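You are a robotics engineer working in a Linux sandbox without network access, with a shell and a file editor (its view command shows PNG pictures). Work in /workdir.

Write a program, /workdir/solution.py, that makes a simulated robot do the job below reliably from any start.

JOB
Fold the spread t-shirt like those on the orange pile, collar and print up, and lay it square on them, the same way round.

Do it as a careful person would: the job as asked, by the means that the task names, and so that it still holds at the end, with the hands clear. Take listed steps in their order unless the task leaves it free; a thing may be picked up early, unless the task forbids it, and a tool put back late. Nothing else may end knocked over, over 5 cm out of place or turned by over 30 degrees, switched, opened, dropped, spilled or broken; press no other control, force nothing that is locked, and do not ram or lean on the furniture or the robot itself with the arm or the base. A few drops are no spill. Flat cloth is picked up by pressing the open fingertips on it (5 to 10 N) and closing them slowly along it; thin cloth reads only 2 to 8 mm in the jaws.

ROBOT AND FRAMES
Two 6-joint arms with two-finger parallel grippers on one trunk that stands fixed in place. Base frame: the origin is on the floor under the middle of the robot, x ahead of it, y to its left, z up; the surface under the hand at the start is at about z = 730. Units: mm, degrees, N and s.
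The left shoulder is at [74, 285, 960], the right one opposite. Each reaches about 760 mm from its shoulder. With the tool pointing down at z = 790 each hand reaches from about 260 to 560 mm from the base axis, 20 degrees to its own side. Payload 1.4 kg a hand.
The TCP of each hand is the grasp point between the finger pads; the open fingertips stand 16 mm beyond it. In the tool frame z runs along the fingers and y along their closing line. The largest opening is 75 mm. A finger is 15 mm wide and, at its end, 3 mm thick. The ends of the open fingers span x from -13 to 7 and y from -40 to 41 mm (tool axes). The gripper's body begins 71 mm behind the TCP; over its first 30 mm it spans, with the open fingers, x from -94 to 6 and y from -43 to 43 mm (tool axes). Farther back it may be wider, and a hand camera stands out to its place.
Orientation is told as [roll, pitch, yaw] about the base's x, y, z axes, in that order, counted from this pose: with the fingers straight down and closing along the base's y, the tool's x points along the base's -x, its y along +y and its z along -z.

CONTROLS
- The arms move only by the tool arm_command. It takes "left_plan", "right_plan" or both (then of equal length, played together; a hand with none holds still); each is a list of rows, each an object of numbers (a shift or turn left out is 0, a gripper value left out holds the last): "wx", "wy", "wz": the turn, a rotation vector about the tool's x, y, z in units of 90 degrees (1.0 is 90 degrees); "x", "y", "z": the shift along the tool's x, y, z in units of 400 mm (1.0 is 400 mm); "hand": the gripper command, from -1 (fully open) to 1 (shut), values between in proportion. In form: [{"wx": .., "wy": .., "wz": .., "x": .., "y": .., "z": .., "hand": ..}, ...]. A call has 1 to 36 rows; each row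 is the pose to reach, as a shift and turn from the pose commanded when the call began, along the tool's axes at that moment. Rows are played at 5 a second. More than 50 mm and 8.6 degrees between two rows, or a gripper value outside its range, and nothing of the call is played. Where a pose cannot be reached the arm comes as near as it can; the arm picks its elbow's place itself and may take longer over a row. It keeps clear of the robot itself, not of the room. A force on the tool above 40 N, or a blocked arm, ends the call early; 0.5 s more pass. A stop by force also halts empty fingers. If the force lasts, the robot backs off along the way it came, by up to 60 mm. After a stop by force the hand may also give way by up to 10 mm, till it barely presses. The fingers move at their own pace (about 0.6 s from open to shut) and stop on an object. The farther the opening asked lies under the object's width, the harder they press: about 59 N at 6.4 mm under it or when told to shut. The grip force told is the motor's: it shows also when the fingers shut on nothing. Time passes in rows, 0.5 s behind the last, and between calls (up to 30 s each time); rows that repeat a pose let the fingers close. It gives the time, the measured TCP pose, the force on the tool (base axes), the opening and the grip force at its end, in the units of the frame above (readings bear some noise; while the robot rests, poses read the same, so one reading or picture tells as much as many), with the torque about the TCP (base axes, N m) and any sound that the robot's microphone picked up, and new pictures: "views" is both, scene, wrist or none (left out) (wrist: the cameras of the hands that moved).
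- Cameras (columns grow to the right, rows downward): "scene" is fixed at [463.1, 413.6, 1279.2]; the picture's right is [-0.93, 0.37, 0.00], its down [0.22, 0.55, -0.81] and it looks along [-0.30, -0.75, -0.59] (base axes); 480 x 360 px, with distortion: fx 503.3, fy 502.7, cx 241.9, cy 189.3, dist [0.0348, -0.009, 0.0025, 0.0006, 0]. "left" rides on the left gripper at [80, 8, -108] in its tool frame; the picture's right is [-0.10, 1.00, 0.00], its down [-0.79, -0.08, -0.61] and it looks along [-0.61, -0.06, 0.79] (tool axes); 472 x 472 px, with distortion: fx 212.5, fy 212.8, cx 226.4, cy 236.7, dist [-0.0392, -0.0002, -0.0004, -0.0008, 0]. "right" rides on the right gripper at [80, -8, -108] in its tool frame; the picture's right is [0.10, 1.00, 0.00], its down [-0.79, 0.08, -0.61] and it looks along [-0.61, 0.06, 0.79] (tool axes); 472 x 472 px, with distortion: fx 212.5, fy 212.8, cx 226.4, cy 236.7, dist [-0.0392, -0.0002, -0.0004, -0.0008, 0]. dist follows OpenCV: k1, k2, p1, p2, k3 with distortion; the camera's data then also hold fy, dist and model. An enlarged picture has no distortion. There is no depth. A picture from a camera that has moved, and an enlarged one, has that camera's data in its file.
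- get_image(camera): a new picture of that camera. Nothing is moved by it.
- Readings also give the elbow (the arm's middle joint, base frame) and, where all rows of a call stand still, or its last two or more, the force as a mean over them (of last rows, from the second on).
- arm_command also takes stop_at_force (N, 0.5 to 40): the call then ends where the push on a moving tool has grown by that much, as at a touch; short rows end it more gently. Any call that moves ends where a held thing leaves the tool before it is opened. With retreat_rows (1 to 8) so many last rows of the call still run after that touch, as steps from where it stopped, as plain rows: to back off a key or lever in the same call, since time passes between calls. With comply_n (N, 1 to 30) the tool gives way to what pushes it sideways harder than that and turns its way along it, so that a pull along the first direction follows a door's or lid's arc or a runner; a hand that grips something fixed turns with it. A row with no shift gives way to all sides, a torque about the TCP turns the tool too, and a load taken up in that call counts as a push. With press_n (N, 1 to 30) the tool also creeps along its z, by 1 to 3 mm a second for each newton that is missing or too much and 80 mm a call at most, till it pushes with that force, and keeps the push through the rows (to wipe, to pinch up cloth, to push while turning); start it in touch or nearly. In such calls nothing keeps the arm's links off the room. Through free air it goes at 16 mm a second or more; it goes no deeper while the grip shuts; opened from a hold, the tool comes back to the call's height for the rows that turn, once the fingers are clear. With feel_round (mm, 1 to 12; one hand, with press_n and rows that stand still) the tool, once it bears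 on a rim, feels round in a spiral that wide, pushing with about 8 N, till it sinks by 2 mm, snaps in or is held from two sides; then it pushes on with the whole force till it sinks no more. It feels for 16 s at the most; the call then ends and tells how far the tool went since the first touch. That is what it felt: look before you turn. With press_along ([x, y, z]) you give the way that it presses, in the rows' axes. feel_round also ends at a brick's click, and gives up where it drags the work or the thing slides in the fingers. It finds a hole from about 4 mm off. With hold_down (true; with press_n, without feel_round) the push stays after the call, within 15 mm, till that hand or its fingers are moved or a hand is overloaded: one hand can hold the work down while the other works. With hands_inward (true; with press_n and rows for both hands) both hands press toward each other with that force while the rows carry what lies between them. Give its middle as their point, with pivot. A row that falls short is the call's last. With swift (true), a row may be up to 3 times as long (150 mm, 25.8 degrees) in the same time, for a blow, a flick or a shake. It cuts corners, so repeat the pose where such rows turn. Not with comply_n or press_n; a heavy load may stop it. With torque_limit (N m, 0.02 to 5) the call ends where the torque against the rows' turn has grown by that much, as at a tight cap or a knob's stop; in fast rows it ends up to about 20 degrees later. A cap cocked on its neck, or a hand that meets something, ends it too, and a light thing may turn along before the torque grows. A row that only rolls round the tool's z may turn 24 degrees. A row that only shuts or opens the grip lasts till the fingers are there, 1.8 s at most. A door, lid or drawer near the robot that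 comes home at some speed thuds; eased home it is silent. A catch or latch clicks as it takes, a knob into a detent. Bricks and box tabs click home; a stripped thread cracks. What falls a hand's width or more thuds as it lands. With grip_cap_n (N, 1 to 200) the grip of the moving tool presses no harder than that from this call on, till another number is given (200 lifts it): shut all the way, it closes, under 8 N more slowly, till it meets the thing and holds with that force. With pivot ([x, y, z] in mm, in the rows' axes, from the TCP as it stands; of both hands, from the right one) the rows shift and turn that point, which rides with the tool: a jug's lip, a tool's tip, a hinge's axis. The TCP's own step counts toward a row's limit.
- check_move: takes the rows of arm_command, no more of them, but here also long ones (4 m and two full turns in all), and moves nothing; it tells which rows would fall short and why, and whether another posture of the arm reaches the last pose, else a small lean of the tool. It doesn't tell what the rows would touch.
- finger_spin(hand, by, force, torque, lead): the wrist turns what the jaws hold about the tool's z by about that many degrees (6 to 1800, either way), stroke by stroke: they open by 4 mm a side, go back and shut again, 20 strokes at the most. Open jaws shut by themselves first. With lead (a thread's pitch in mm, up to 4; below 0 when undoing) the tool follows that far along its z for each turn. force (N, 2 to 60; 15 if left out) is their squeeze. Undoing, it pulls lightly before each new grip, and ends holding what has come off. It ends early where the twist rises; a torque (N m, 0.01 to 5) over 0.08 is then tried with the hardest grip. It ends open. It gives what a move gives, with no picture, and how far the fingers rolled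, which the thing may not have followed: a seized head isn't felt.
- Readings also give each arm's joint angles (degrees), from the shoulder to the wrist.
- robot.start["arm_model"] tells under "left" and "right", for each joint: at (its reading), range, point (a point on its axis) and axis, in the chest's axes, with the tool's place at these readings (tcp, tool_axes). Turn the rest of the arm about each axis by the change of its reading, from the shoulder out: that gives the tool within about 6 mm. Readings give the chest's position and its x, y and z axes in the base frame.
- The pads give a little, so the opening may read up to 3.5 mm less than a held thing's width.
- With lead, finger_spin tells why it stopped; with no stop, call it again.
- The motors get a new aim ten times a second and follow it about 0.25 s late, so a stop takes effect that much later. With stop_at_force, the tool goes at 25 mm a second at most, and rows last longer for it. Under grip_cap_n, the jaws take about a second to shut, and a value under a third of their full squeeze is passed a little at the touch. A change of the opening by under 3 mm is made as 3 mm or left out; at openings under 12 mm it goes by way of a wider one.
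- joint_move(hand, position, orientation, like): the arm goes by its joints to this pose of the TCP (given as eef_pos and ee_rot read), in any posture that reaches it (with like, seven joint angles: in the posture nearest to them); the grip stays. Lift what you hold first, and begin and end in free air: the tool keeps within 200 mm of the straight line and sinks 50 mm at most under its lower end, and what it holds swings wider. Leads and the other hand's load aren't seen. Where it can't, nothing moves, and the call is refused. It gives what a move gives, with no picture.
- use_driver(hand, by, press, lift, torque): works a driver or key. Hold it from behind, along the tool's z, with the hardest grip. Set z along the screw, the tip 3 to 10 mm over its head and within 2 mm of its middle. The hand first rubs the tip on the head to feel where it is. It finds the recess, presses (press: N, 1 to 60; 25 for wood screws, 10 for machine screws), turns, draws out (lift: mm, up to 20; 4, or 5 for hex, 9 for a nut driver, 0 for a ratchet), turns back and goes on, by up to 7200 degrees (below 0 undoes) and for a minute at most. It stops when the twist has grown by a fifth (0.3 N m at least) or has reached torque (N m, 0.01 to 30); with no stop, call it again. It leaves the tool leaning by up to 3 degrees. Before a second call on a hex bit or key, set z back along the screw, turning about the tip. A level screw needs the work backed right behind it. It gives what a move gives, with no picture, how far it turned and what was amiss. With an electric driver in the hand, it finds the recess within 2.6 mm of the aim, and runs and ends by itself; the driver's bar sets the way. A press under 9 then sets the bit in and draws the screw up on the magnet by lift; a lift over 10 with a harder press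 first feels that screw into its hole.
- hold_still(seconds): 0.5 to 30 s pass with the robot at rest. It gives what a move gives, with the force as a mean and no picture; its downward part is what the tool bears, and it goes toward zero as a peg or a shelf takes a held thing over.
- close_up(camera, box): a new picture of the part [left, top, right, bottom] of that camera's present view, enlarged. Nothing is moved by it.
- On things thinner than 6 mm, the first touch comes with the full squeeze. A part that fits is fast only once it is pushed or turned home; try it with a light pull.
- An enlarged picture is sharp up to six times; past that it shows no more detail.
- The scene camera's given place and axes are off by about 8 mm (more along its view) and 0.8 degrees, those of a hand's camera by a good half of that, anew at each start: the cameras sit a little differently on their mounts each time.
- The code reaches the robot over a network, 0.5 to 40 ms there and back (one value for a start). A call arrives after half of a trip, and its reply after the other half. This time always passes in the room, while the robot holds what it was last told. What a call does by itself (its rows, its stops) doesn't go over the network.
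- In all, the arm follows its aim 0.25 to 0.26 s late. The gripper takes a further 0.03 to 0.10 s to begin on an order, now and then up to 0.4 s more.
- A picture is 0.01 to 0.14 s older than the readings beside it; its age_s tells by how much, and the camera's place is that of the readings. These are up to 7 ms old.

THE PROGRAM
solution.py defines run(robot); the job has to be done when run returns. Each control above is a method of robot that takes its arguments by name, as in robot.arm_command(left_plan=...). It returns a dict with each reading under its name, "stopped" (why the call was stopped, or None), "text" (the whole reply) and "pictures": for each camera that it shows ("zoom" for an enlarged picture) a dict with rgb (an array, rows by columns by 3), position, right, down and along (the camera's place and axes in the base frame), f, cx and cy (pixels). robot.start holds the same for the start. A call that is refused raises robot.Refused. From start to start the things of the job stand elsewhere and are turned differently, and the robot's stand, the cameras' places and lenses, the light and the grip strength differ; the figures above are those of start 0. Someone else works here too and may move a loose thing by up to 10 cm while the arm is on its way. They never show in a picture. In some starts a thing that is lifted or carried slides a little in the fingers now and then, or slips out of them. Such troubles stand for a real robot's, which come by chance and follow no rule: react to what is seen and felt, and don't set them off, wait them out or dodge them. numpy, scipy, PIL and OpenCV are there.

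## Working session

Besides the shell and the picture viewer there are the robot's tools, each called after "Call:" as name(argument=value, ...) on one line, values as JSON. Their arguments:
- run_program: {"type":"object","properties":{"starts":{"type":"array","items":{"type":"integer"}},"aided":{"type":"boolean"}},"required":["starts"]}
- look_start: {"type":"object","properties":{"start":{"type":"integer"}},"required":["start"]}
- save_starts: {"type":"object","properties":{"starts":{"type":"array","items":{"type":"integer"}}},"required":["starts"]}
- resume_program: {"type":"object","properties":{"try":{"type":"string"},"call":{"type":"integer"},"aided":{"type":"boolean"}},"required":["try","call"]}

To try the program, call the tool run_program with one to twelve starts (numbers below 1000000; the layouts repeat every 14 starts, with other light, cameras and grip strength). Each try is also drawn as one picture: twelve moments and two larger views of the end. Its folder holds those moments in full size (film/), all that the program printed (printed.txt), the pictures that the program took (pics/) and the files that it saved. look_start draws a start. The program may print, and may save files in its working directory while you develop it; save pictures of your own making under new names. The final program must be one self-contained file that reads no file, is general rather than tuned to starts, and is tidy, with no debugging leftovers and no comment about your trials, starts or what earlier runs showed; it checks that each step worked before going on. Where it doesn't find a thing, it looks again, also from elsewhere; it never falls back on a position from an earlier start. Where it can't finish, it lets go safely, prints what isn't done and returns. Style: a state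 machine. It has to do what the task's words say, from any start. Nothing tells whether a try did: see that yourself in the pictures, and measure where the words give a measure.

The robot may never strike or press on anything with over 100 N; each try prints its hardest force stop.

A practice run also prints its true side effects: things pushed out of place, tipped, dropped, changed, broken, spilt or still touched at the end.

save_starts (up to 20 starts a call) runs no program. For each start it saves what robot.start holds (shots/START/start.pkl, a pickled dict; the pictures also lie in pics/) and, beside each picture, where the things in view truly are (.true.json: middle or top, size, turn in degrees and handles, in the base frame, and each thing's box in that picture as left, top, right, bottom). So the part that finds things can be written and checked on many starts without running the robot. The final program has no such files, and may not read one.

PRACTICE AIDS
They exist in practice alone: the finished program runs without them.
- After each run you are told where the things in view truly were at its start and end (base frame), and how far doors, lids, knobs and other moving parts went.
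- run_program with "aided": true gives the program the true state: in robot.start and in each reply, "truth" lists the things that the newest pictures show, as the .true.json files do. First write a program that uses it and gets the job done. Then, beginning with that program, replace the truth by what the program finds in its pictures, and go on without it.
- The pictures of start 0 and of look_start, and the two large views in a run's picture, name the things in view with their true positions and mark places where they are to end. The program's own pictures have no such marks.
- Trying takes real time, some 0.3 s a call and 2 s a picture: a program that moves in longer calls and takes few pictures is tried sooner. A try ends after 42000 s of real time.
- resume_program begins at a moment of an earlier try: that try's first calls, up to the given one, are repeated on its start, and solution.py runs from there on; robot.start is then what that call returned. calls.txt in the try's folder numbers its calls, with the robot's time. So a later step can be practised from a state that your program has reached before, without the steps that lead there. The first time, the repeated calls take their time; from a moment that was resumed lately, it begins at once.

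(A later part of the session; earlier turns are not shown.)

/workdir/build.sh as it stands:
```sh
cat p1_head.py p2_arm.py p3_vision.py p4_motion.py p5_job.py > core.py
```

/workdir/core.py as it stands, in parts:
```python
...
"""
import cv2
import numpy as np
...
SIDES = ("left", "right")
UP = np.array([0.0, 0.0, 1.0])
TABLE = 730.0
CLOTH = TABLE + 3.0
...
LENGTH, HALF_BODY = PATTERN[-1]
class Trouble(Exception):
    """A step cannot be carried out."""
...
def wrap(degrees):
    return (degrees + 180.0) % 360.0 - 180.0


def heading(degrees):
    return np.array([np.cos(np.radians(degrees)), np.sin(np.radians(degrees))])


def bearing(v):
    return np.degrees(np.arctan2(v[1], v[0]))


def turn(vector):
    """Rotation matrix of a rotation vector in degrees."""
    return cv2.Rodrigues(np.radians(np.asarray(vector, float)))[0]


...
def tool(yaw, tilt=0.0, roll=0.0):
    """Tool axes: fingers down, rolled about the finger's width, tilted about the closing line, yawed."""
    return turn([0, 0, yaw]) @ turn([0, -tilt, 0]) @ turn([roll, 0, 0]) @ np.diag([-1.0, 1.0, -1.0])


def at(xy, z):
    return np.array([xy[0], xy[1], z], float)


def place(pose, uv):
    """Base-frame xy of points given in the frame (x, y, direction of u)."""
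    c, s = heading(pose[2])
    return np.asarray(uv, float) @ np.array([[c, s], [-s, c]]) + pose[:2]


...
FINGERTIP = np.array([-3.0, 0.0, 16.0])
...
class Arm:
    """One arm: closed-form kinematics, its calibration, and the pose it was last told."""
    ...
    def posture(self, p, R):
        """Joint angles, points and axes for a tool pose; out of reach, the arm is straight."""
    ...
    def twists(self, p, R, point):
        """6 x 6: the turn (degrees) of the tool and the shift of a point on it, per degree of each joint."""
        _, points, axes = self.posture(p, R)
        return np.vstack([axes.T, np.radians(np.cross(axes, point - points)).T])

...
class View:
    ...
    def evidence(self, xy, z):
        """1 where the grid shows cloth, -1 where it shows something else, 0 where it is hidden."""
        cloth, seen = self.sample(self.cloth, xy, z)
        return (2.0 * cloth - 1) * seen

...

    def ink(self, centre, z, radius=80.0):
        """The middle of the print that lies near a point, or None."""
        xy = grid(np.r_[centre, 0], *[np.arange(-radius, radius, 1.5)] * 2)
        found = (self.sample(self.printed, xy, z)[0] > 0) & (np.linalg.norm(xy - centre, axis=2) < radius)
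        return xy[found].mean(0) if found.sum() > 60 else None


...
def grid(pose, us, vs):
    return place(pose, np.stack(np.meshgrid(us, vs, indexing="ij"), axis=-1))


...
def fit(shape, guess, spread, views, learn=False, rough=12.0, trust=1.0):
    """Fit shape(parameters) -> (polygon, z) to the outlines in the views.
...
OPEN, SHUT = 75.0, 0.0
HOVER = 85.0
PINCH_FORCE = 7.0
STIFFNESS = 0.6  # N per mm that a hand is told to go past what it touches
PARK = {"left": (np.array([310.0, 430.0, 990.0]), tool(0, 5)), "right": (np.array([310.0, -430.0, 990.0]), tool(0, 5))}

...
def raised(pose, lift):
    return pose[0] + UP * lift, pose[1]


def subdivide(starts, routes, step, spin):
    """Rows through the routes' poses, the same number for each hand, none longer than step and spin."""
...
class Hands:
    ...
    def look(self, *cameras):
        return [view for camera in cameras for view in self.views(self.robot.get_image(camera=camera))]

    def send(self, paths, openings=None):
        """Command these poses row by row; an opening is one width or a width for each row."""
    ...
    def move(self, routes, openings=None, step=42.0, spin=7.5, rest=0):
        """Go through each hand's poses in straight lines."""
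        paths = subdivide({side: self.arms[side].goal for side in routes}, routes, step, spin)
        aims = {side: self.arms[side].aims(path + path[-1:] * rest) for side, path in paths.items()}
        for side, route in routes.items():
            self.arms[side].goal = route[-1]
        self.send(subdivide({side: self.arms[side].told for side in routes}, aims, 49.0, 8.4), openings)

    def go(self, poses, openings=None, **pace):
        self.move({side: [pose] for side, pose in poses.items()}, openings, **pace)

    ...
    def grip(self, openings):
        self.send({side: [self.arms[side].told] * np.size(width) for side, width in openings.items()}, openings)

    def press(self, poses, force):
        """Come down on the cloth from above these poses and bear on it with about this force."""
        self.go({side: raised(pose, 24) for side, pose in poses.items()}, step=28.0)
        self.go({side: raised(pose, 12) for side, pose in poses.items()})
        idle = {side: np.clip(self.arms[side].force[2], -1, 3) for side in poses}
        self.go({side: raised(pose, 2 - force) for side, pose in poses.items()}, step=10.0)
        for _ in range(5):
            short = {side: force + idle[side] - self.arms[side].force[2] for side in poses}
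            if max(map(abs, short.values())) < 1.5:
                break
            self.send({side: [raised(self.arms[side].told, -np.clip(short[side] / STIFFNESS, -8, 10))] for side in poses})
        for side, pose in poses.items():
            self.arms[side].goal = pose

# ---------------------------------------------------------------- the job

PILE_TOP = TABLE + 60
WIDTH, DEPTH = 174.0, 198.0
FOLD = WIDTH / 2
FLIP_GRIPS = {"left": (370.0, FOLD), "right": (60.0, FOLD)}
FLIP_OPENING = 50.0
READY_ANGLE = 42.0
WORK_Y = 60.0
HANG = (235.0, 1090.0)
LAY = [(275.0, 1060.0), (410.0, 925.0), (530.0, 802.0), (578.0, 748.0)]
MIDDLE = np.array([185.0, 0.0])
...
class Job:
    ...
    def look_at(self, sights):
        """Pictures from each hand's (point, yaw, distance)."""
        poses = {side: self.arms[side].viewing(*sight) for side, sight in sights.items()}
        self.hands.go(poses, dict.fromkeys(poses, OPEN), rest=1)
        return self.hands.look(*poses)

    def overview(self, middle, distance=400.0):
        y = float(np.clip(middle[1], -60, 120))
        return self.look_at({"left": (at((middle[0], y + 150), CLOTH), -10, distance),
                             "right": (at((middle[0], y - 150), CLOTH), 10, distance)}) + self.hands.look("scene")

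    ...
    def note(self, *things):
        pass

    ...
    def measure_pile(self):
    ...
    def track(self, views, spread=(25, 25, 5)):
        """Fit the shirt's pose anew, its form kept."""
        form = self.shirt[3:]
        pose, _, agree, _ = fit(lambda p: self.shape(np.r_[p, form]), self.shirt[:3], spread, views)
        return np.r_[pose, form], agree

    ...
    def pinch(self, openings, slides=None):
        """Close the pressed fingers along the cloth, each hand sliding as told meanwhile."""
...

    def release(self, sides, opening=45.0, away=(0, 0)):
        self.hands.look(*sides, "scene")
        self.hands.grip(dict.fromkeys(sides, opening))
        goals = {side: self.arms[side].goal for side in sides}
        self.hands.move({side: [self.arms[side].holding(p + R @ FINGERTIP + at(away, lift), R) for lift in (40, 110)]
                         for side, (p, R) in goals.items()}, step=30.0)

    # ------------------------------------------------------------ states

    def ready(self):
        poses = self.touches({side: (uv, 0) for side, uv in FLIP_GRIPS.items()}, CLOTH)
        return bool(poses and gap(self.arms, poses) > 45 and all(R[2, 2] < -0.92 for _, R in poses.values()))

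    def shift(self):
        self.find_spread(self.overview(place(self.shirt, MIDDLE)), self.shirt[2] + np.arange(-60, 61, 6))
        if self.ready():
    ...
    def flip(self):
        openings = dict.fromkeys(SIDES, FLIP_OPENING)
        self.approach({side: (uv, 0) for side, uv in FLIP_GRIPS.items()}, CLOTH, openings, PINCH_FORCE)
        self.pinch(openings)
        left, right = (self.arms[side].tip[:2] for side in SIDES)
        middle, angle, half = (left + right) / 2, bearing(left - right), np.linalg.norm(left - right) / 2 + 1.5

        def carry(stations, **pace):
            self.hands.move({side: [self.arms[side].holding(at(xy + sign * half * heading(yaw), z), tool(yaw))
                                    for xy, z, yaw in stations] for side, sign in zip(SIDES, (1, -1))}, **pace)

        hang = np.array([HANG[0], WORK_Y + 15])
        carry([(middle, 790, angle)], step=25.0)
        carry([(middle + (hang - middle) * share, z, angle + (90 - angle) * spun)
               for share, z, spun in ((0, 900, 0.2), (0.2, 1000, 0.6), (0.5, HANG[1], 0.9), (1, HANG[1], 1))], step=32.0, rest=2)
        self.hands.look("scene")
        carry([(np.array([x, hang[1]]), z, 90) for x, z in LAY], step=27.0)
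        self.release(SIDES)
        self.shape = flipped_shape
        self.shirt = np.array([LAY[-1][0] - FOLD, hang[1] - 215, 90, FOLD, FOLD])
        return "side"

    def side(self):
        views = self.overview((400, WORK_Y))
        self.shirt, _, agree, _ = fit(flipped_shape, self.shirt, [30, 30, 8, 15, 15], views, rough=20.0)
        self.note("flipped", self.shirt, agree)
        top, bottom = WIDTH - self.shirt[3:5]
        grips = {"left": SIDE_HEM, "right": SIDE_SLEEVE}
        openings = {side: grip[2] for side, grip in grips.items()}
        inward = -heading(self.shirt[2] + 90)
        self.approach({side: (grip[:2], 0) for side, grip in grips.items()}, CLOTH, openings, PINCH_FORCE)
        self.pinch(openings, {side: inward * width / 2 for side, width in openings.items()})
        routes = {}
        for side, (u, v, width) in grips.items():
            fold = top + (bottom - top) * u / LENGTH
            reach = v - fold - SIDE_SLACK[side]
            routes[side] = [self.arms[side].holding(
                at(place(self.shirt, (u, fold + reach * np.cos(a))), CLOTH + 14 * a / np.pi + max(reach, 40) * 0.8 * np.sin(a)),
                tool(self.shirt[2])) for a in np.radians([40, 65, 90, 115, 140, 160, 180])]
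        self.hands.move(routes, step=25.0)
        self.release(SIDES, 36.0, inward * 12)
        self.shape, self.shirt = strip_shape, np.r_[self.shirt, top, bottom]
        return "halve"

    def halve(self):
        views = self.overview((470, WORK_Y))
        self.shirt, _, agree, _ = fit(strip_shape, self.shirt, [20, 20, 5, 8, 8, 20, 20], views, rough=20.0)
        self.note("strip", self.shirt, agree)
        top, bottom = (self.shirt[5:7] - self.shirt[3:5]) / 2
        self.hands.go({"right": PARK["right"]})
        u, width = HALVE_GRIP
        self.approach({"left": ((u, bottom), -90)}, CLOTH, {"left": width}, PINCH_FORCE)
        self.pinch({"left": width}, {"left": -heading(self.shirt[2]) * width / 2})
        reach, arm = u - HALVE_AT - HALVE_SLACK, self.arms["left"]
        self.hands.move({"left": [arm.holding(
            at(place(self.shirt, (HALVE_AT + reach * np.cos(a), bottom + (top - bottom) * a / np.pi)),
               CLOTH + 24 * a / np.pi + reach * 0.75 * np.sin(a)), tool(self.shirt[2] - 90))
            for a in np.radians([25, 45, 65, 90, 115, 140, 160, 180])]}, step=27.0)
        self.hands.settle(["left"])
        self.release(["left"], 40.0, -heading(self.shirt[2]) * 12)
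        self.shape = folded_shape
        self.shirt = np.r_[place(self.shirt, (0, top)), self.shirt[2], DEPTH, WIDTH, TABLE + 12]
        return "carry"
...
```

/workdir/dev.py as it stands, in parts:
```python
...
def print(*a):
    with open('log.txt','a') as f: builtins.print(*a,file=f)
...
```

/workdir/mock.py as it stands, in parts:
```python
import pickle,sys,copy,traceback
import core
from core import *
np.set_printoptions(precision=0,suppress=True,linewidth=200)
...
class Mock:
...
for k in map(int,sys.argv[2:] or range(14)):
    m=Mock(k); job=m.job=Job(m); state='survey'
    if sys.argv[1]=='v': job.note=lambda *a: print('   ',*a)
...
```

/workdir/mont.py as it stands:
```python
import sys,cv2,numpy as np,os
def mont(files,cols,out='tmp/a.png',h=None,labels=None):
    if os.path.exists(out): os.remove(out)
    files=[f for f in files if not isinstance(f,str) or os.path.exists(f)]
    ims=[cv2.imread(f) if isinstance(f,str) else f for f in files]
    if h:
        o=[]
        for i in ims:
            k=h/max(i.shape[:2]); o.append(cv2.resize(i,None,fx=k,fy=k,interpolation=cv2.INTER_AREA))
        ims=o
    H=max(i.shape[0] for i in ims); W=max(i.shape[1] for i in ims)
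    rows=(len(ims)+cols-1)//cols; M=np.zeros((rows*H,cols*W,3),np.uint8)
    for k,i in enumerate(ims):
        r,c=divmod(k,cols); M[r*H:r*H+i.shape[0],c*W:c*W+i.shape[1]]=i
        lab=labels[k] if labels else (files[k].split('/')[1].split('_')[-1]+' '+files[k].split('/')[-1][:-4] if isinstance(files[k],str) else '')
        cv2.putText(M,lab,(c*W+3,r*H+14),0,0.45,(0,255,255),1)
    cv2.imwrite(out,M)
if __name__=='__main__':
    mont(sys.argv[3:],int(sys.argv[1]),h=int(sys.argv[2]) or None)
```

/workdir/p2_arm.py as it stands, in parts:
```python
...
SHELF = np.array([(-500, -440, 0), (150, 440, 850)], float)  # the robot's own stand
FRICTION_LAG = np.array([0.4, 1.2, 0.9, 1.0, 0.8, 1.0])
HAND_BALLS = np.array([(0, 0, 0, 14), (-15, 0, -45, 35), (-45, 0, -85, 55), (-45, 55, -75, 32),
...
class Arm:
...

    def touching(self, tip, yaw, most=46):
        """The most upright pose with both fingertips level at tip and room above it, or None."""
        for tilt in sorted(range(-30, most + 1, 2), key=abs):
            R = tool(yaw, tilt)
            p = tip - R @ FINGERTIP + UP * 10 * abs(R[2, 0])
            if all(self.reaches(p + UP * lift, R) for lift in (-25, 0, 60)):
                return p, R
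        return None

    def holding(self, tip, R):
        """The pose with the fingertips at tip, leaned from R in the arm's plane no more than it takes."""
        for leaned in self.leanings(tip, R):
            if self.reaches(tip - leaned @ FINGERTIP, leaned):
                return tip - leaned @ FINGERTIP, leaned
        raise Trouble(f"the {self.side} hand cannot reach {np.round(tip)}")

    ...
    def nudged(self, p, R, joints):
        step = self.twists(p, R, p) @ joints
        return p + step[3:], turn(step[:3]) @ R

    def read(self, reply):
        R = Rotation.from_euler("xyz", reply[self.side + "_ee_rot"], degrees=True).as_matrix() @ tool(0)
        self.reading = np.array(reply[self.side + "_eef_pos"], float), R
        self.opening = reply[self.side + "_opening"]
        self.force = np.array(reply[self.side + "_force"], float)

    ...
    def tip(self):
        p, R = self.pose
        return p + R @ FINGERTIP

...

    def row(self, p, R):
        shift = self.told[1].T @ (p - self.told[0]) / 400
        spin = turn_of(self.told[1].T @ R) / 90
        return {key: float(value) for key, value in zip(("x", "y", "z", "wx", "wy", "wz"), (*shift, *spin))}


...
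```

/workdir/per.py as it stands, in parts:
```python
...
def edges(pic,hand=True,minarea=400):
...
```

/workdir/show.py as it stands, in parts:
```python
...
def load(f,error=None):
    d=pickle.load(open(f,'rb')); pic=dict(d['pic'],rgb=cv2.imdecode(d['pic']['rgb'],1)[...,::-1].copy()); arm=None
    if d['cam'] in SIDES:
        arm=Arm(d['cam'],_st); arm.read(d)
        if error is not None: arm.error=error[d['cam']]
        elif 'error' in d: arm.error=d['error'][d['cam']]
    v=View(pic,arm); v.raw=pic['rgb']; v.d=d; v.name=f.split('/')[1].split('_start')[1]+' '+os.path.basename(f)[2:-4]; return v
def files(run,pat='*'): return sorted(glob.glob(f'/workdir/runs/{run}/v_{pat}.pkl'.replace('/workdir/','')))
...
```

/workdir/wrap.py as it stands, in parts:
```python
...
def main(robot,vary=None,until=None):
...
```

View /workdir/tmp/a.png

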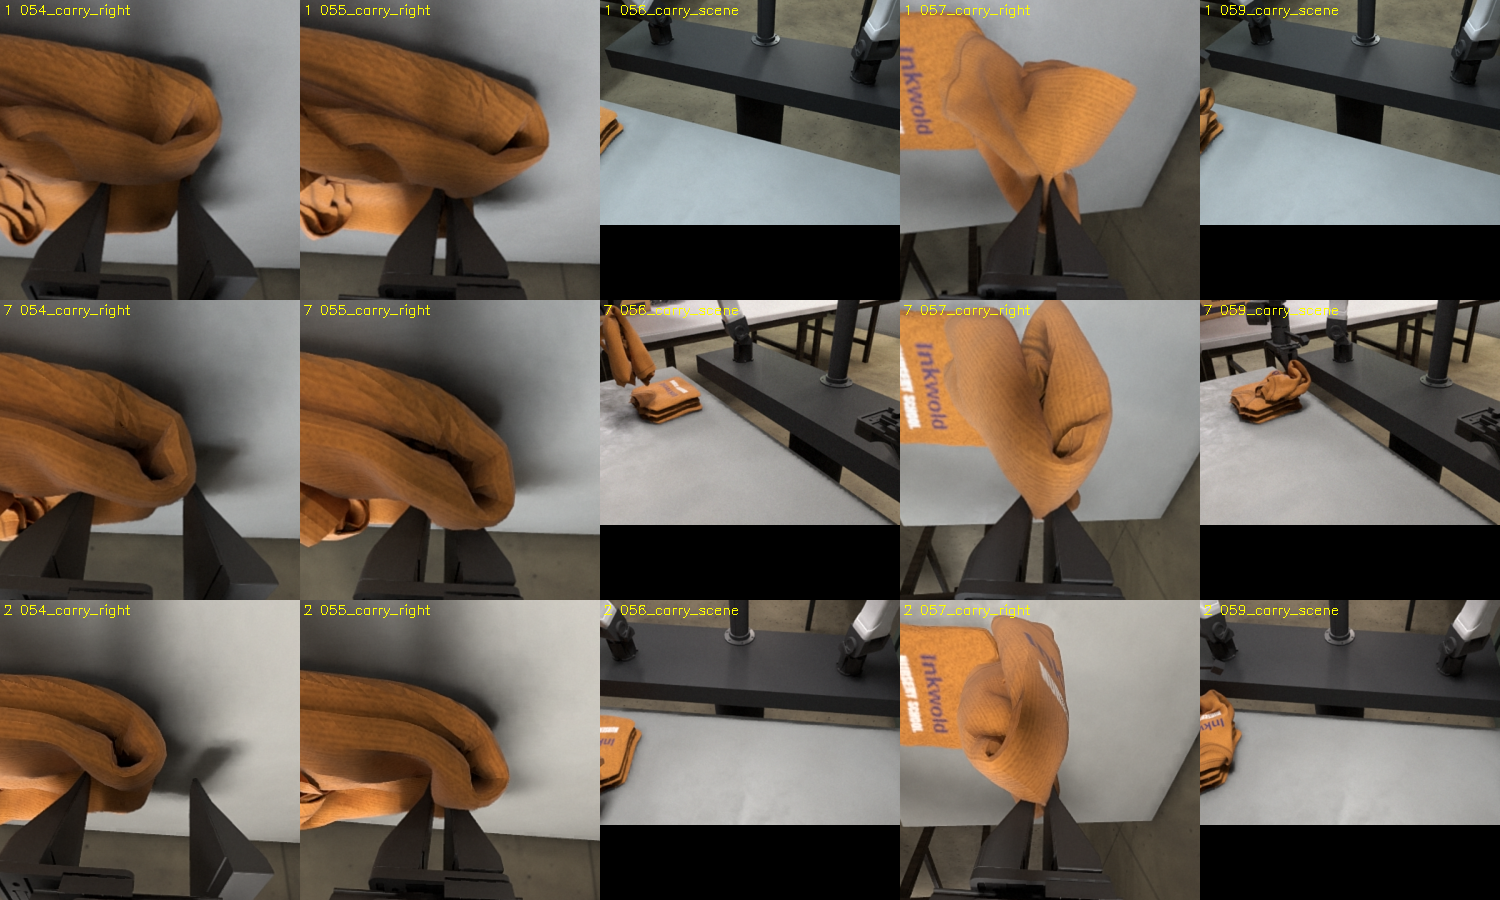

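```bash
cd /workdir
cat > t5.py <<'E'
import pickle,glob,sys
from core import *
from scipy.optimize import least_squares
np.set_printoptions(precision=2,suppress=True,linewidth=200)
st=pickle.load(open('shots/0/start.pkl','rb')); A={h:Arm(h,st) for h in SIDES}
D=[]
for k,f in enumerate(sorted(glob.glob('runs/009_*/trace.pkl'))):
    for t in pickle.load(open(f,'rb')):
        a=A[t['side']]; q=a.posture(*t['reading'])[0]; lag=wrap(a.posture(*t['told'])[0]-q); W=a.twists(*t['reading'],t['reading'][0])
        D.append(dict(k=k,side=t['side'],q=q,lag=lag,Jv=np.degrees(W[3:])/1000,Jw=W[:3],F=np.array(t['F']),M=np.array(t['M']),dq=wrap(a.posture(*t['told'])[0]-a.posture(*t['before'])[0]),z=(t['pose'][0]+t['pose'][1]@FINGERTIP)[2],rows=t['rows'],state=t['state']))
D=[d for d in D if np.abs(d['lag']).max()<9]
def pred(x,d):
    J=np.vstack([d['Jv'],d['Jw']*x[6]]); tau=np.radians(d['lag'])*x[:6]
    return np.linalg.solve(J@J.T+np.eye(6)*x[7]**2,J@tau)[:3]*-1
r=least_squares(lambda x:np.concatenate([pred(x,d)-d['F'] for d in D[::2]]),[80,80,80,10,10,10,.1,.02],loss='soft_l1'); print(r.x,r.fun.reshape(-1,3).std(0),np.array([d['F'] for d in D]).std(0))
free=[d for d in D if d['z']>770]
for j in range(6):
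    o=[]
    for sg in (1,-1):
        v=[np.median([d['lag'][j] for d in free if d['k']==k and d['dq'][j]*sg>3] or [np.nan]) for k in range(9)]; al=[d['lag'][j] for d in free if d['dq'][j]*sg>3]
        o.append('%s sd %.2f'%(np.round(v,1),np.std(al)))
    print(j,*o)
pr=[d for d in D if d['z']<748 and d['F'][2]>6.5 and d['rows']==1]
for j in (1,2,3,4):
    X=np.array([[-(d['Jv'][2,j]*d['F'][2]),1] for d in pr]); y=np.array([d['lag'][j] for d in pr]); c=np.linalg.lstsq(X,y,rcond=None)[0]; print(j,'deg/Nm',c,'K',57.3/c[0],'res',(X@c-y).std(),'range',X[:,0].min(),X[:,0].max())
E
python t5.py; python - <<'E'
import sys; sys.path.insert(0,'/workdir')
from show import *
for s in range(9):
    f=[f for f in files(f'009_start{s}','*flip_scene')][0]; d=pickle.load(open(f,'rb')); t=[t for t in d.get('truth',[]) if 'neck' in t]
    print(s,t and (t[0]['own_corners'],t[0]['neck']))
E
```

```text
[30.77 49.37 29.63 -3.9  -1.75 -2.81  0.28  0.1 ] [2.28 1.46 2.05] [3.02 1.86 3.47]
0 [0.2 0.2 0.2 0.2 0.2 0.2 0.2 0.3 0.3] sd 0.27 [-0.4 -0.3 -0.4 -0.4 -0.3 -0.3 -0.3 -0.4 -0.3] sd 0.26
1 [1.  0.9 0.7 1.1 1.2 1.1 1.  1.  1.1] sd 0.56 [-1.2 -1.2 -1.3 -1.1 -1.1 -1.1 -1.1 -1.1 -1. ] sd 0.76
2 [0.6 0.7 1.  0.5 0.6 0.8 0.8 0.6 0.5] sd 1.13 [-0.9 -0.9 -0.5 -0.9 -1.  -0.8 -1.  -0.9 -1. ] sd 1.30
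3 [0.9 1.  0.6 1.3 0.9 1.  0.9 0.9 0.9] sd 0.90 [-0.8 -0.8 -1.1 -0.8 -0.6 -1.1 -0.7 -1.  -1.1] sd 1.00
4 [0.7 0.8 0.6 0.8 0.7 0.7 0.9 0.9 0.7] sd 0.43 [-0.7 -0.8 -0.7 -0.6 -0.9 -0.6 -0.6 -0.8 -0.8] sd 0.38
5 [0.9 0.9 1.  1.  0.9 0.9 1.  0.9 0.9] sd 0.33 [-0.8 -0.6 -0.6 -1.  -0.8 -1.  -0.7 -0.8 -1.1] sd 0.67
1 deg/Nm [0.45 1.4 ] K 126.40929594244062 res 0.49937973357847265 range 2.3638808342437376 5.629114203768505
2 deg/Nm [ 0.57 -0.26] K 99.68596378743824 res 0.5589024219702514 range 1.1944030783553365 3.0986638945046767
3 deg/Nm [ 1.7 -1.9] K 33.801202933616565 res 0.737746287604523 range -0.431996399393247 0.8188638367392161
4 deg/Nm [ 1.17 -0.1 ] K 48.81532353574385 res 0.5890855971128073 range -0.5311649457170717 0.27632089910866686
0 ([[235.0, 249.0, 882.0], [205.0, 250.0, 1065.0], [202.0, -38.0, 980.0], [260.0, -43.0, 805.0]], [237.0, -116.0, 1028.0])
1 ([[226.0, 256.0, 880.0], [216.0, 235.0, 1051.0], [205.0, -44.0, 963.0], [252.0, -44.0, 797.0]], [231.0, -124.0, 1022.0])
2 ([[231.0, 258.0, 880.0], [226.0, 249.0, 1057.0], [221.0, -37.0, 962.0], [263.0, -39.0, 796.0]], [239.0, -123.0, 1019.0])
3 ([[229.0, 261.0, 882.0], [212.0, 246.0, 1057.0], [208.0, -34.0, 977.0], [252.0, -34.0, 797.0]], [252.0, -118.0, 1020.0])
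4 ([[240.0, 245.0, 881.0], [219.0, 247.0, 1056.0], [221.0, -49.0, 974.0], [277.0, -40.0, 800.0]], [247.0, -123.0, 1023.0])
5 ([[224.0, 270.0, 889.0], [194.0, 231.0, 1055.0], [213.0, -40.0, 973.0], [253.0, -27.0, 793.0]], [235.0, -114.0, 1014.0])
6 ([[240.0, 251.0, 879.0], [221.0, 233.0, 1060.0], [227.0, -49.0, 979.0], [267.0, -45.0, 798.0]], [254.0, -126.0, 1021.0])
7 ([[224.0, 245.0, 878.0], [221.0, 238.0, 1066.0], [209.0, -56.0, 965.0], [231.0, -54.0, 799.0]], [214.0, -134.0, 1026.0])
8 ([[230.0, 258.0, 882.0], [214.0, 245.0, 1052.0], [205.0, -51.0, 970.0], [246.0, -41.0, 800.0]], [234.0, -124.0, 1025.0])
```

```bash
cd /workdir && python - <<'E'
s=open('p2_arm.py').read()
s=s.replace("FRICTION_LAG = np.array([0.4, 1.2, 0.9, 1.0, 0.8, 1.0])","FRICTION_LAG = np.array([0.3, 1.1, 0.8, 0.9, 0.75, 0.9])  # degrees by which each joint trails its command\nCOMPLIANCE = np.array([0.65, 0.65, 0.65, 1.7, 3.0, 3.0])  # degrees by which each joint yields to 1 N m")
s=s.replace('''    def row(self''','''    def bearing_down(self, pose, force):
        """The command that, instead of this one, pushes the fingertips straight down with this much more force."""
        lever = np.degrees(self.twists(*self.reading, self.reading[0] + self.reading[1] @ FINGERTIP)[5]) / 1000
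        return self.nudged(*pose, -COMPLIANCE * lever * force)

    def row(self''')
s=s.replace('''    def touching(self, tip, yaw, most=46):
        """The most upright pose with both fingertips level at tip and room above it, or None."""
        for tilt in sorted(range(-30, most + 1, 2), key=abs):
            R = tool(yaw, tilt)
''','''    def touching(self, tip, yaw, most=46, roll=0.0):
        """The most upright pose with the fingertips at tip and room above it, or None."""
        for tilt in sorted(range(-30, most + 1, 2), key=abs):
            R = tool(yaw, 0, roll) @ turn([0, -tilt, 0])
''')
open('p2_arm.py','w').write(s)

s=open('p4_motion.py').read()
a=s.index('    def press(self')
s=s[:a]+'''    def press(self, poses, force):
        """Come down from above onto these poses and bear on what lies there with about this force."""
        self.go({side: raised(pose, 25) for side, pose in poses.items()}, step=28.0)
        self.go({side: raised(pose, 12) for side, pose in poses.items()})
        arms = [self.arms[side] for side in poses]
        idle = {arm: np.clip(arm.force[2], -1, 3) for arm in arms}
        aims = {arm.side: arm.aims([raised(poses[arm.side], 3)]) for arm in arms}
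        for arm in arms:
            arm.goal = poses[arm.side]
            aims[arm.side].append(arm.bearing_down(aims[arm.side][0], force))
        for _ in range(4):
            self.send(subdivide({arm.side: arm.told for arm in arms}, aims, 12.0, 4.0))
            short = {arm: np.clip(force + idle[arm] - arm.force[2], -4, 4) for arm in arms}
            if max(map(abs, short.values())) < 2.0:
                break
            aims = {arm.side: [arm.bearing_down(arm.told, 0.8 * short[arm])] for arm in arms}
'''
s=s.replace("STIFFNESS = 0.6  # N per mm that a hand is told to go past what it touches\n","")
open('p4_motion.py','w').write(s)

s=open('p3_vision.py').read()
s=s.replace('''    def ink(self''','''    def border(self, point, outward, z):
        """How far beyond a point the cloth ends in this direction, or None if that is not in sight."""
        steps = np.arange(-45, 45, 0.5)
        seen = self.evidence(grid(np.r_[point, bearing(outward)], steps, np.array([-6.0, 0.0, 6.0])), z).mean(1)
        ends = [i for i in range(10, len(steps) - 16) if seen[i - 10:i].min() > 0 and seen[i + 3:i + 16].max() < 0
                and seen[i] <= 0]
        return min(steps[ends], key=abs) if ends else None

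    def ink(self''')
open('p3_vision.py','w').write(s)

s=open('p5_job.py').read()
s=s.replace('FLIP_GRIPS = {"left": (370.0, FOLD), "right": (60.0, FOLD)}','FLIP_GRIPS = {"left": (368.0, FOLD + 5), "right": (60.0, FOLD + 5)}')
s=s.replace("WORK_Y = 60.0","WORK_Y = 85.0").replace("HANG = (235.0, 1090.0)","HANG = (222.0, 1045.0)")
s=s.replace("LAY = [(275.0, 1060.0), (410.0, 925.0), (530.0, 802.0), (578.0, 748.0)]","LAY = [(245.0, 1022.0), (400.0, 895.0), (510.0, 785.0), (552.0, 748.0)]")
s=s.replace("self.shirt = np.array([LAY[-1][0] - FOLD, hang[1] - 215, 90, FOLD, FOLD])","self.shirt = np.array([LAY[-1][0] + 22 - FOLD, hang[1] - 215, 90, FOLD, FOLD])")
a=s.index('    def release(self'); b=s.index('    # ------------------------------------------------------------ states')
s=s[:a]+'''    def take_edges(self, edges, z=CLOTH):
        """Take the cloth by its edge: one finger bears on it, the other sweeps the edge in from the table."""
        def poses_for(points):
            return {side: self.arms[side].touching(at(points[side] + outward[side] * (EDGE_OPENING / 2 - edge.bite), CLOTH),
                                                   wrap(self.shirt[2] + edge.yaw)) for side, edge in edges.items()}

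        outward = {side: heading(self.shirt[2] + edge.outward) for side, edge in edges.items()}
        points = {side: place(self.shirt, edge.uv) for side, edge in edges.items()}
        poses = poses_for(points)
        if not all(poses.values()):
            raise Trouble("the shirt lies out of reach")
        self.hands.move({side: [self.arms[side].holding(p + R @ FINGERTIP + UP * lift, R) for lift in (HOVER + 40, HOVER)]
                         for side, (p, R) in poses.items()}, dict.fromkeys(poses, OPEN), rest=1)
        for side, view in zip(poses, self.hands.look(*poses)):
            shirt, agree = self.track([view], (7, 7, 1.5))
            beyond = view.border(place(shirt, edges[side].uv), outward[side], z)
            self.note("hover", side, agree, place(shirt, edges[side].uv) - points[side], beyond)
            points[side] = place(shirt, edges[side].uv) + outward[side] * (beyond or 0)
        poses = {side: pose or poses[side] for side, pose in poses_for(points).items()}
        openings = dict.fromkeys(edges, EDGE_OPENING)
        self.hands.go({side: raised(pose, 50) for side, pose in poses.items()}, openings)
        self.hands.press(poses, PINCH_FORCE)
        self.hands.look(*poses)
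        self.pinch(openings, {side: -outward[side] * EDGE_OPENING / 2 for side in edges})

    def release(self, sides, opening=45.0, away=(0, 0)):
        self.hands.look(*sides, "scene")
        self.hands.grip(dict.fromkeys(sides, opening))
        goals = {side: self.arms[side].goal for side in sides}
        self.hands.move({side: [self.arms[side].holding(p + R @ FINGERTIP + at(away, lift), R) for lift in (35, 110)]
                         for side, (p, R) in goals.items()}, step=30.0)

'''+s[b:]
a=s.index('    def side(self')
s=s[:a]+'''    def side(self):
        views = self.overview((400, WORK_Y))
        self.shirt, _, agree, _ = fit(flipped_shape, self.shirt, [30, 30, 8, 15, 15], views, rough=20.0)
        self.note("flipped", self.shirt, agree)
        top, bottom = WIDTH - self.shirt[3], WIDTH - 6 - self.shirt[4]
        self.take_edges(SIDE_EDGES)
        routes = {}
        for side, edge in SIDE_EDGES.items():
            u, v = edge.uv - heading(edge.outward) * edge.bite
            fold = top + (bottom - top) * u / LENGTH + 4
            routes[side] = [self.arms[side].holding(
                at(place(self.shirt, (u, fold + (v - fold) * np.cos(a))), CLOTH + 14 * a / np.pi + max(v - fold, 35) * 0.75 * np.sin(a)),
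                tool(self.shirt[2] + edge.yaw * np.cos(a))) for a in np.radians([40, 65, 90, 115, 140, 160, 180])]
        self.hands.move(routes, step=25.0)
        self.release(SIDES, 36.0, -heading(self.shirt[2] + 90) * 15)
        self.shape, self.shirt = strip_shape, np.r_[self.shirt, top, bottom]
        return ENDING

    def measure_strip(self):
        views = self.overview((470, WORK_Y))
        self.shirt, _, agree, _ = fit(strip_shape, self.shirt, [20, 20, 5, 8, 8, 20, 20], views, rough=20.0)
        self.note("strip", self.shirt, agree)
        return (self.shirt[5:7] - self.shirt[3:5]) / 2

    def halve(self):
        top, bottom = self.measure_strip()
        self.hands.go({"right": PARK["right"]})
        self.take_edges({"left": COLLAR})
        held, arm = COLLAR.uv[0] + COLLAR.bite, self.arms["left"]
        fold = DEPTH + 8.5
        self.hands.move({"left": [arm.holding(
            at(place(self.shirt, (fold - (fold - held) * np.cos(a), (bottom - top) * a / np.pi)),
               CLOTH + 20 * a / np.pi + (fold - held) * HALVE_ARC * np.sin(a)), tool(self.shirt[2] - 90, 0, -HALVE_ROLL * a / np.pi))
            for a in np.radians([25, 45, 65, 90, 115, 140, 160, 180])]}, step=27.0)
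        self.release(["left"], 36.0, heading(self.shirt[2]) * 20)
        self.shape = folded_shape
        self.shirt = np.r_[place(self.shirt, (2 * fold, bottom)), self.shirt[2] - 180, DEPTH, WIDTH, TABLE + 12]
        return "carry"

    def carry(self):
        self.measure_pile()
        views = self.overview(place(self.shirt, (DEPTH / 2, 0)) - (20, 0), 360.0)
        self.shirt, _, agree, _ = fit(folded_shape, self.shirt, [25, 25, 6, 20, 20, 2], views, rough=20.0)
        self.note("bundle", self.shirt, agree)
        self.hands.go({"left": PARK["left"]})
        arm, yaw, out = self.arms["right"], self.shirt[2] + 90, heading(self.shirt[2])
        if BITE_ROLL:
            edge = place(self.shirt, (self.shirt[3], 0))
            across = tool(yaw, 0, BITE_ROLL)[:, 1] * OPEN / 2
            pose = arm.touching(at(edge + out * 15, TABLE + 1) + across, yaw, roll=BITE_ROLL)
            self.hands.move({"right": [arm.holding(pose[0] + UP * 110, pose[1]), raised(pose, 45)]})
            self.hands.press({"right": pose}, 3.0)
            self.hands.look("right")
            shift = at(-out * 35, 0)
            self.hands.send({"right": [(arm.told[0] + shift * k, arm.told[1]) for k in (0.33, 0.66, 1)]})
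            self.hands.look("right")
            shares = np.linspace(0, 1, 6)[1:]
            self.hands.send({"right": [(arm.told[0] - across * k, arm.told[1]) for k in shares]}, {"right": OPEN * (1 - shares)})
            self.hands.grip({"right": SHUT})
            self.hands.look("right")
            arm.goal = arm.pose
        else:
            self.take_edges({"right": Edge(np.array([self.shirt[3], 0]), 0, 90, 28)}, TABLE + 15)
        start, end_yaw = arm.tip[:2], yaw + wrap(self.pile[2] - self.shirt[2])
        route = [(start + out * 25, TABLE + 25, 0), (place(self.pile, (-105, -160)), TABLE + 35, 0.1),
                 (place(self.pile, (-125, -50)), TABLE + 50, 0.55), (place(self.pile, (-90, 0)), TABLE + STEP_LIFT * 0.8, 0.95),
                 (place(self.pile, (-20, 0)), TABLE + STEP_LIFT, 1)]
        self.hands.move({"right": [arm.holding(at(xy, z), tool(yaw + (end_yaw - yaw) * k, 0, BITE_ROLL)) for xy, z, k in route]},
                        step=28.0)
        self.hands.look("scene", "right")
        end = self.pile[3] - 12
        lay = [(40, STEP_LIFT - 62), (110, 35), (end - 20, 22), (end, 16)]
        self.hands.move({"right": [arm.holding(at(place(self.pile, (u, 0)), PILE_TOP + z), tool(end_yaw, 0, BITE_ROLL))
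                                   for u, z in lay]}, step=20.0)
        self.release(["right"], 40.0, heading(self.pile[2]) * 20)
        return "inspect"

    def drape(self):
        self.measure_pile()
        self.measure_strip()
        self.hands.go({"left": PARK["left"]})
        self.take_edges({"right": COLLAR})
        arm, yaw, back = self.arms["right"], self.shirt[2] - 90, -heading(self.shirt[2])
        held = COLLAR.uv[0] + COLLAR.bite
        start, end_yaw = arm.tip[:2], yaw + wrap(self.pile[2] - self.shirt[2] - 180)
        route = [(start + back * 15, TABLE + 40, 0), (start + back * 60, TABLE + 170, 0),
                 (place(self.pile, (-70, -90)), DRAPE_HIGH - 30, 0.3), (place(self.pile, (-75, 0)), DRAPE_HIGH, 0.85),
                 (place(self.pile, (-20, 0)), DRAPE_HIGH, 1)]
        self.hands.move({"right": [arm.holding(at(xy, z), tool(yaw + (end_yaw - yaw) * k)) for xy, z, k in route]}, step=30.0)
        self.hands.look("scene", "right")
        near = self.pile[3]
        self.hands.move({"right": [arm.holding(at(place(self.pile, (u, 0)), z), tool(end_yaw))
                                   for u, z in ((near / 2, (DRAPE_HIGH + PILE_TOP + 165) / 2), (near + 20, PILE_TOP + 165))]}, step=25.0)
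        self.hands.look("scene", "right")
        radius = near + 5 - held
        self.hands.move({"right": [arm.holding(at(place(self.pile, (near + radius * np.cos(a), 0)),
                                                  PILE_TOP + 20 * a / np.pi + radius * 0.85 * np.sin(a)), tool(end_yaw))
                                   for a in np.radians([100, 120, 140, 160, 180])]}, step=22.0)
        self.release(["right"], 36.0, -heading(self.pile[2]) * 20)
        return "inspect"

    def inspect(self):
        for yaw, distance in ((0, 340), (-50, 270)):
            self.look_at({"right": (at(self.pile_middle, PILE_TOP), yaw, distance)})
        self.hands.look("scene")
        return None


Edge = namedtuple("Edge", "uv outward yaw bite")
EDGE_OPENING = 50.0
SIDE_EDGES = {"left": Edge(np.array([370.0, HALF_BODY]), 90, 0, 27), "right": Edge(np.array([130.0, 221.4]), 58, -32, 30)}
COLLAR = Edge(np.array([15.0, 0.0]), 180, -90, 28)
ENDING, HALVE_ARC, HALVE_ROLL, BITE_ROLL, STEP_LIFT, DRAPE_HIGH = "halve", 0.8, 30.0, 40.0, 110.0, 1050.0


def run(robot):
    job, state = Job(robot), "survey"
    while state:
        state = getattr(job, state)()
'''
open('p5_job.py','w').write(s)
s=open('p1_head.py').read()
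s=s.replace("import cv2","from collections import namedtuple\n\nimport cv2"); open('p1_head.py','w').write(s)
s=open('mock.py').read()
s=s.replace("    m=Mock(k);","    if os.environ.get('VARY'): solution.vary(k)\n    m=Mock(k);").replace("import core\n","import core,os,solution\n")
open('mock.py','w').write(s)
E
cat > solution.py <<'E'
import sys; sys.path.insert(0,'/workdir')
import wrap, core
V={0:('drape',1050),2:('drape',1050),4:('drape',1120),6:('drape',1120),
   1:('halve',.8,30,40,110),3:('halve',.6,30,0,110),5:('halve',.8,0,40,145),7:('halve',.6,0,0,145),8:('halve',.9,45,50,95),9:('halve',.7,45,30,125),10:('halve',.8,30,0,95)}
def vary(s):
    v=V.get(s,V[1]); core.ENDING=v[0]
    if v[0]=='drape': core.DRAPE_HIGH=v[1]
    else: core.HALVE_ARC,core.HALVE_ROLL,core.BITE_ROLL,core.STEP_LIFT=v[1:]
    return v
def run(robot): wrap.main(robot,vary)
E
sh build.sh; python -c "
from core import *
print(np.abs(tool(20,30)-tool(20)@turn([0,-30,0])).max())"; VARY=1 python mock.py v 1 | tail -9| cut -c1-150;  VARY=1 python mock.py q | cut -c1-220
```

```text
0.0
    hover right [305.  32.  31.] [1.] [0. 1.]
    flipped [ 491. -113.   90.   87.   89.] [1. 1. 1.]
    hover left [1.] [2. 3.] -0.5
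    hover right [1.] [1. 2.] 0.5
    strip [ 494. -112.   90.   88.   89.   87.   80.] [1. 1. 1.]
    hover left [1.] [ 1. -1.] 2.5
    pile [ 505. -371. -180.  187.  166.  786.] 0.87040883 [1. 1.] [-29.   0.]
    bundle [501. 302. -90. 199. 176. 742.] [1. 1. 1.]
1 t=124 calls 74 pics 60 survey:60 shift:165 flip:79 side:47 halve:73 carry:155 inspect:484
0 t=101 calls 56 pics 54 survey:43 shift:155 flip:67 side:44 drape:91 inspect:530
1 t=124 calls 74 pics 60 survey:60 shift:165 flip:79 side:47 halve:73 carry:155 inspect:484
2 t=101 calls 56 pics 54 survey:45 shift:158 flip:73 side:50 drape:86 inspect:520
3 t=122 calls 72 pics 60 survey:72 shift:161 flip:68 side:48 halve:76 carry:151 inspect:514
4 t=103 calls 58 pics 54 survey:44 shift:155 flip:61 side:47 drape:91 inspect:528
5 t=120 calls 69 pics 60 survey:73 shift:160 flip:71 side:48 halve:75 carry:150 inspect:481
6 t=103 calls 57 pics 54 survey:81 shift:164 flip:51 side:49 drape:86 inspect:520
7 t=125 calls 74 pics 60 survey:51 shift:155 flip:73 side:48 halve:74 carry:156 inspect:509
8 t=131 calls 78 pics 63 survey:52 shift:125 flip:71 side:46 halve:72 carry:148 inspect:502
9 t=124 calls 75 pics 60 survey:43 shift:155 flip:80 side:49 halve:75 carry:152 inspect:511
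10 t=125 calls 75 pics 60 survey:58 shift:156 flip:85 side:48 halve:74 carry:152 inspect:529
11 t=136 calls 81 pics 63 survey:66 shift:159 flip:95 side:47 halve:73 carry:149 inspect:490
12 t=122 calls 72 pics 60 survey:40 shift:149 flip:62 side:46 halve:72 carry:157 inspect:526
13 t=124 calls 74 pics 60 survey:37 shift:150 flip:72 side:48 halve:75 carry:152 inspect:508
```

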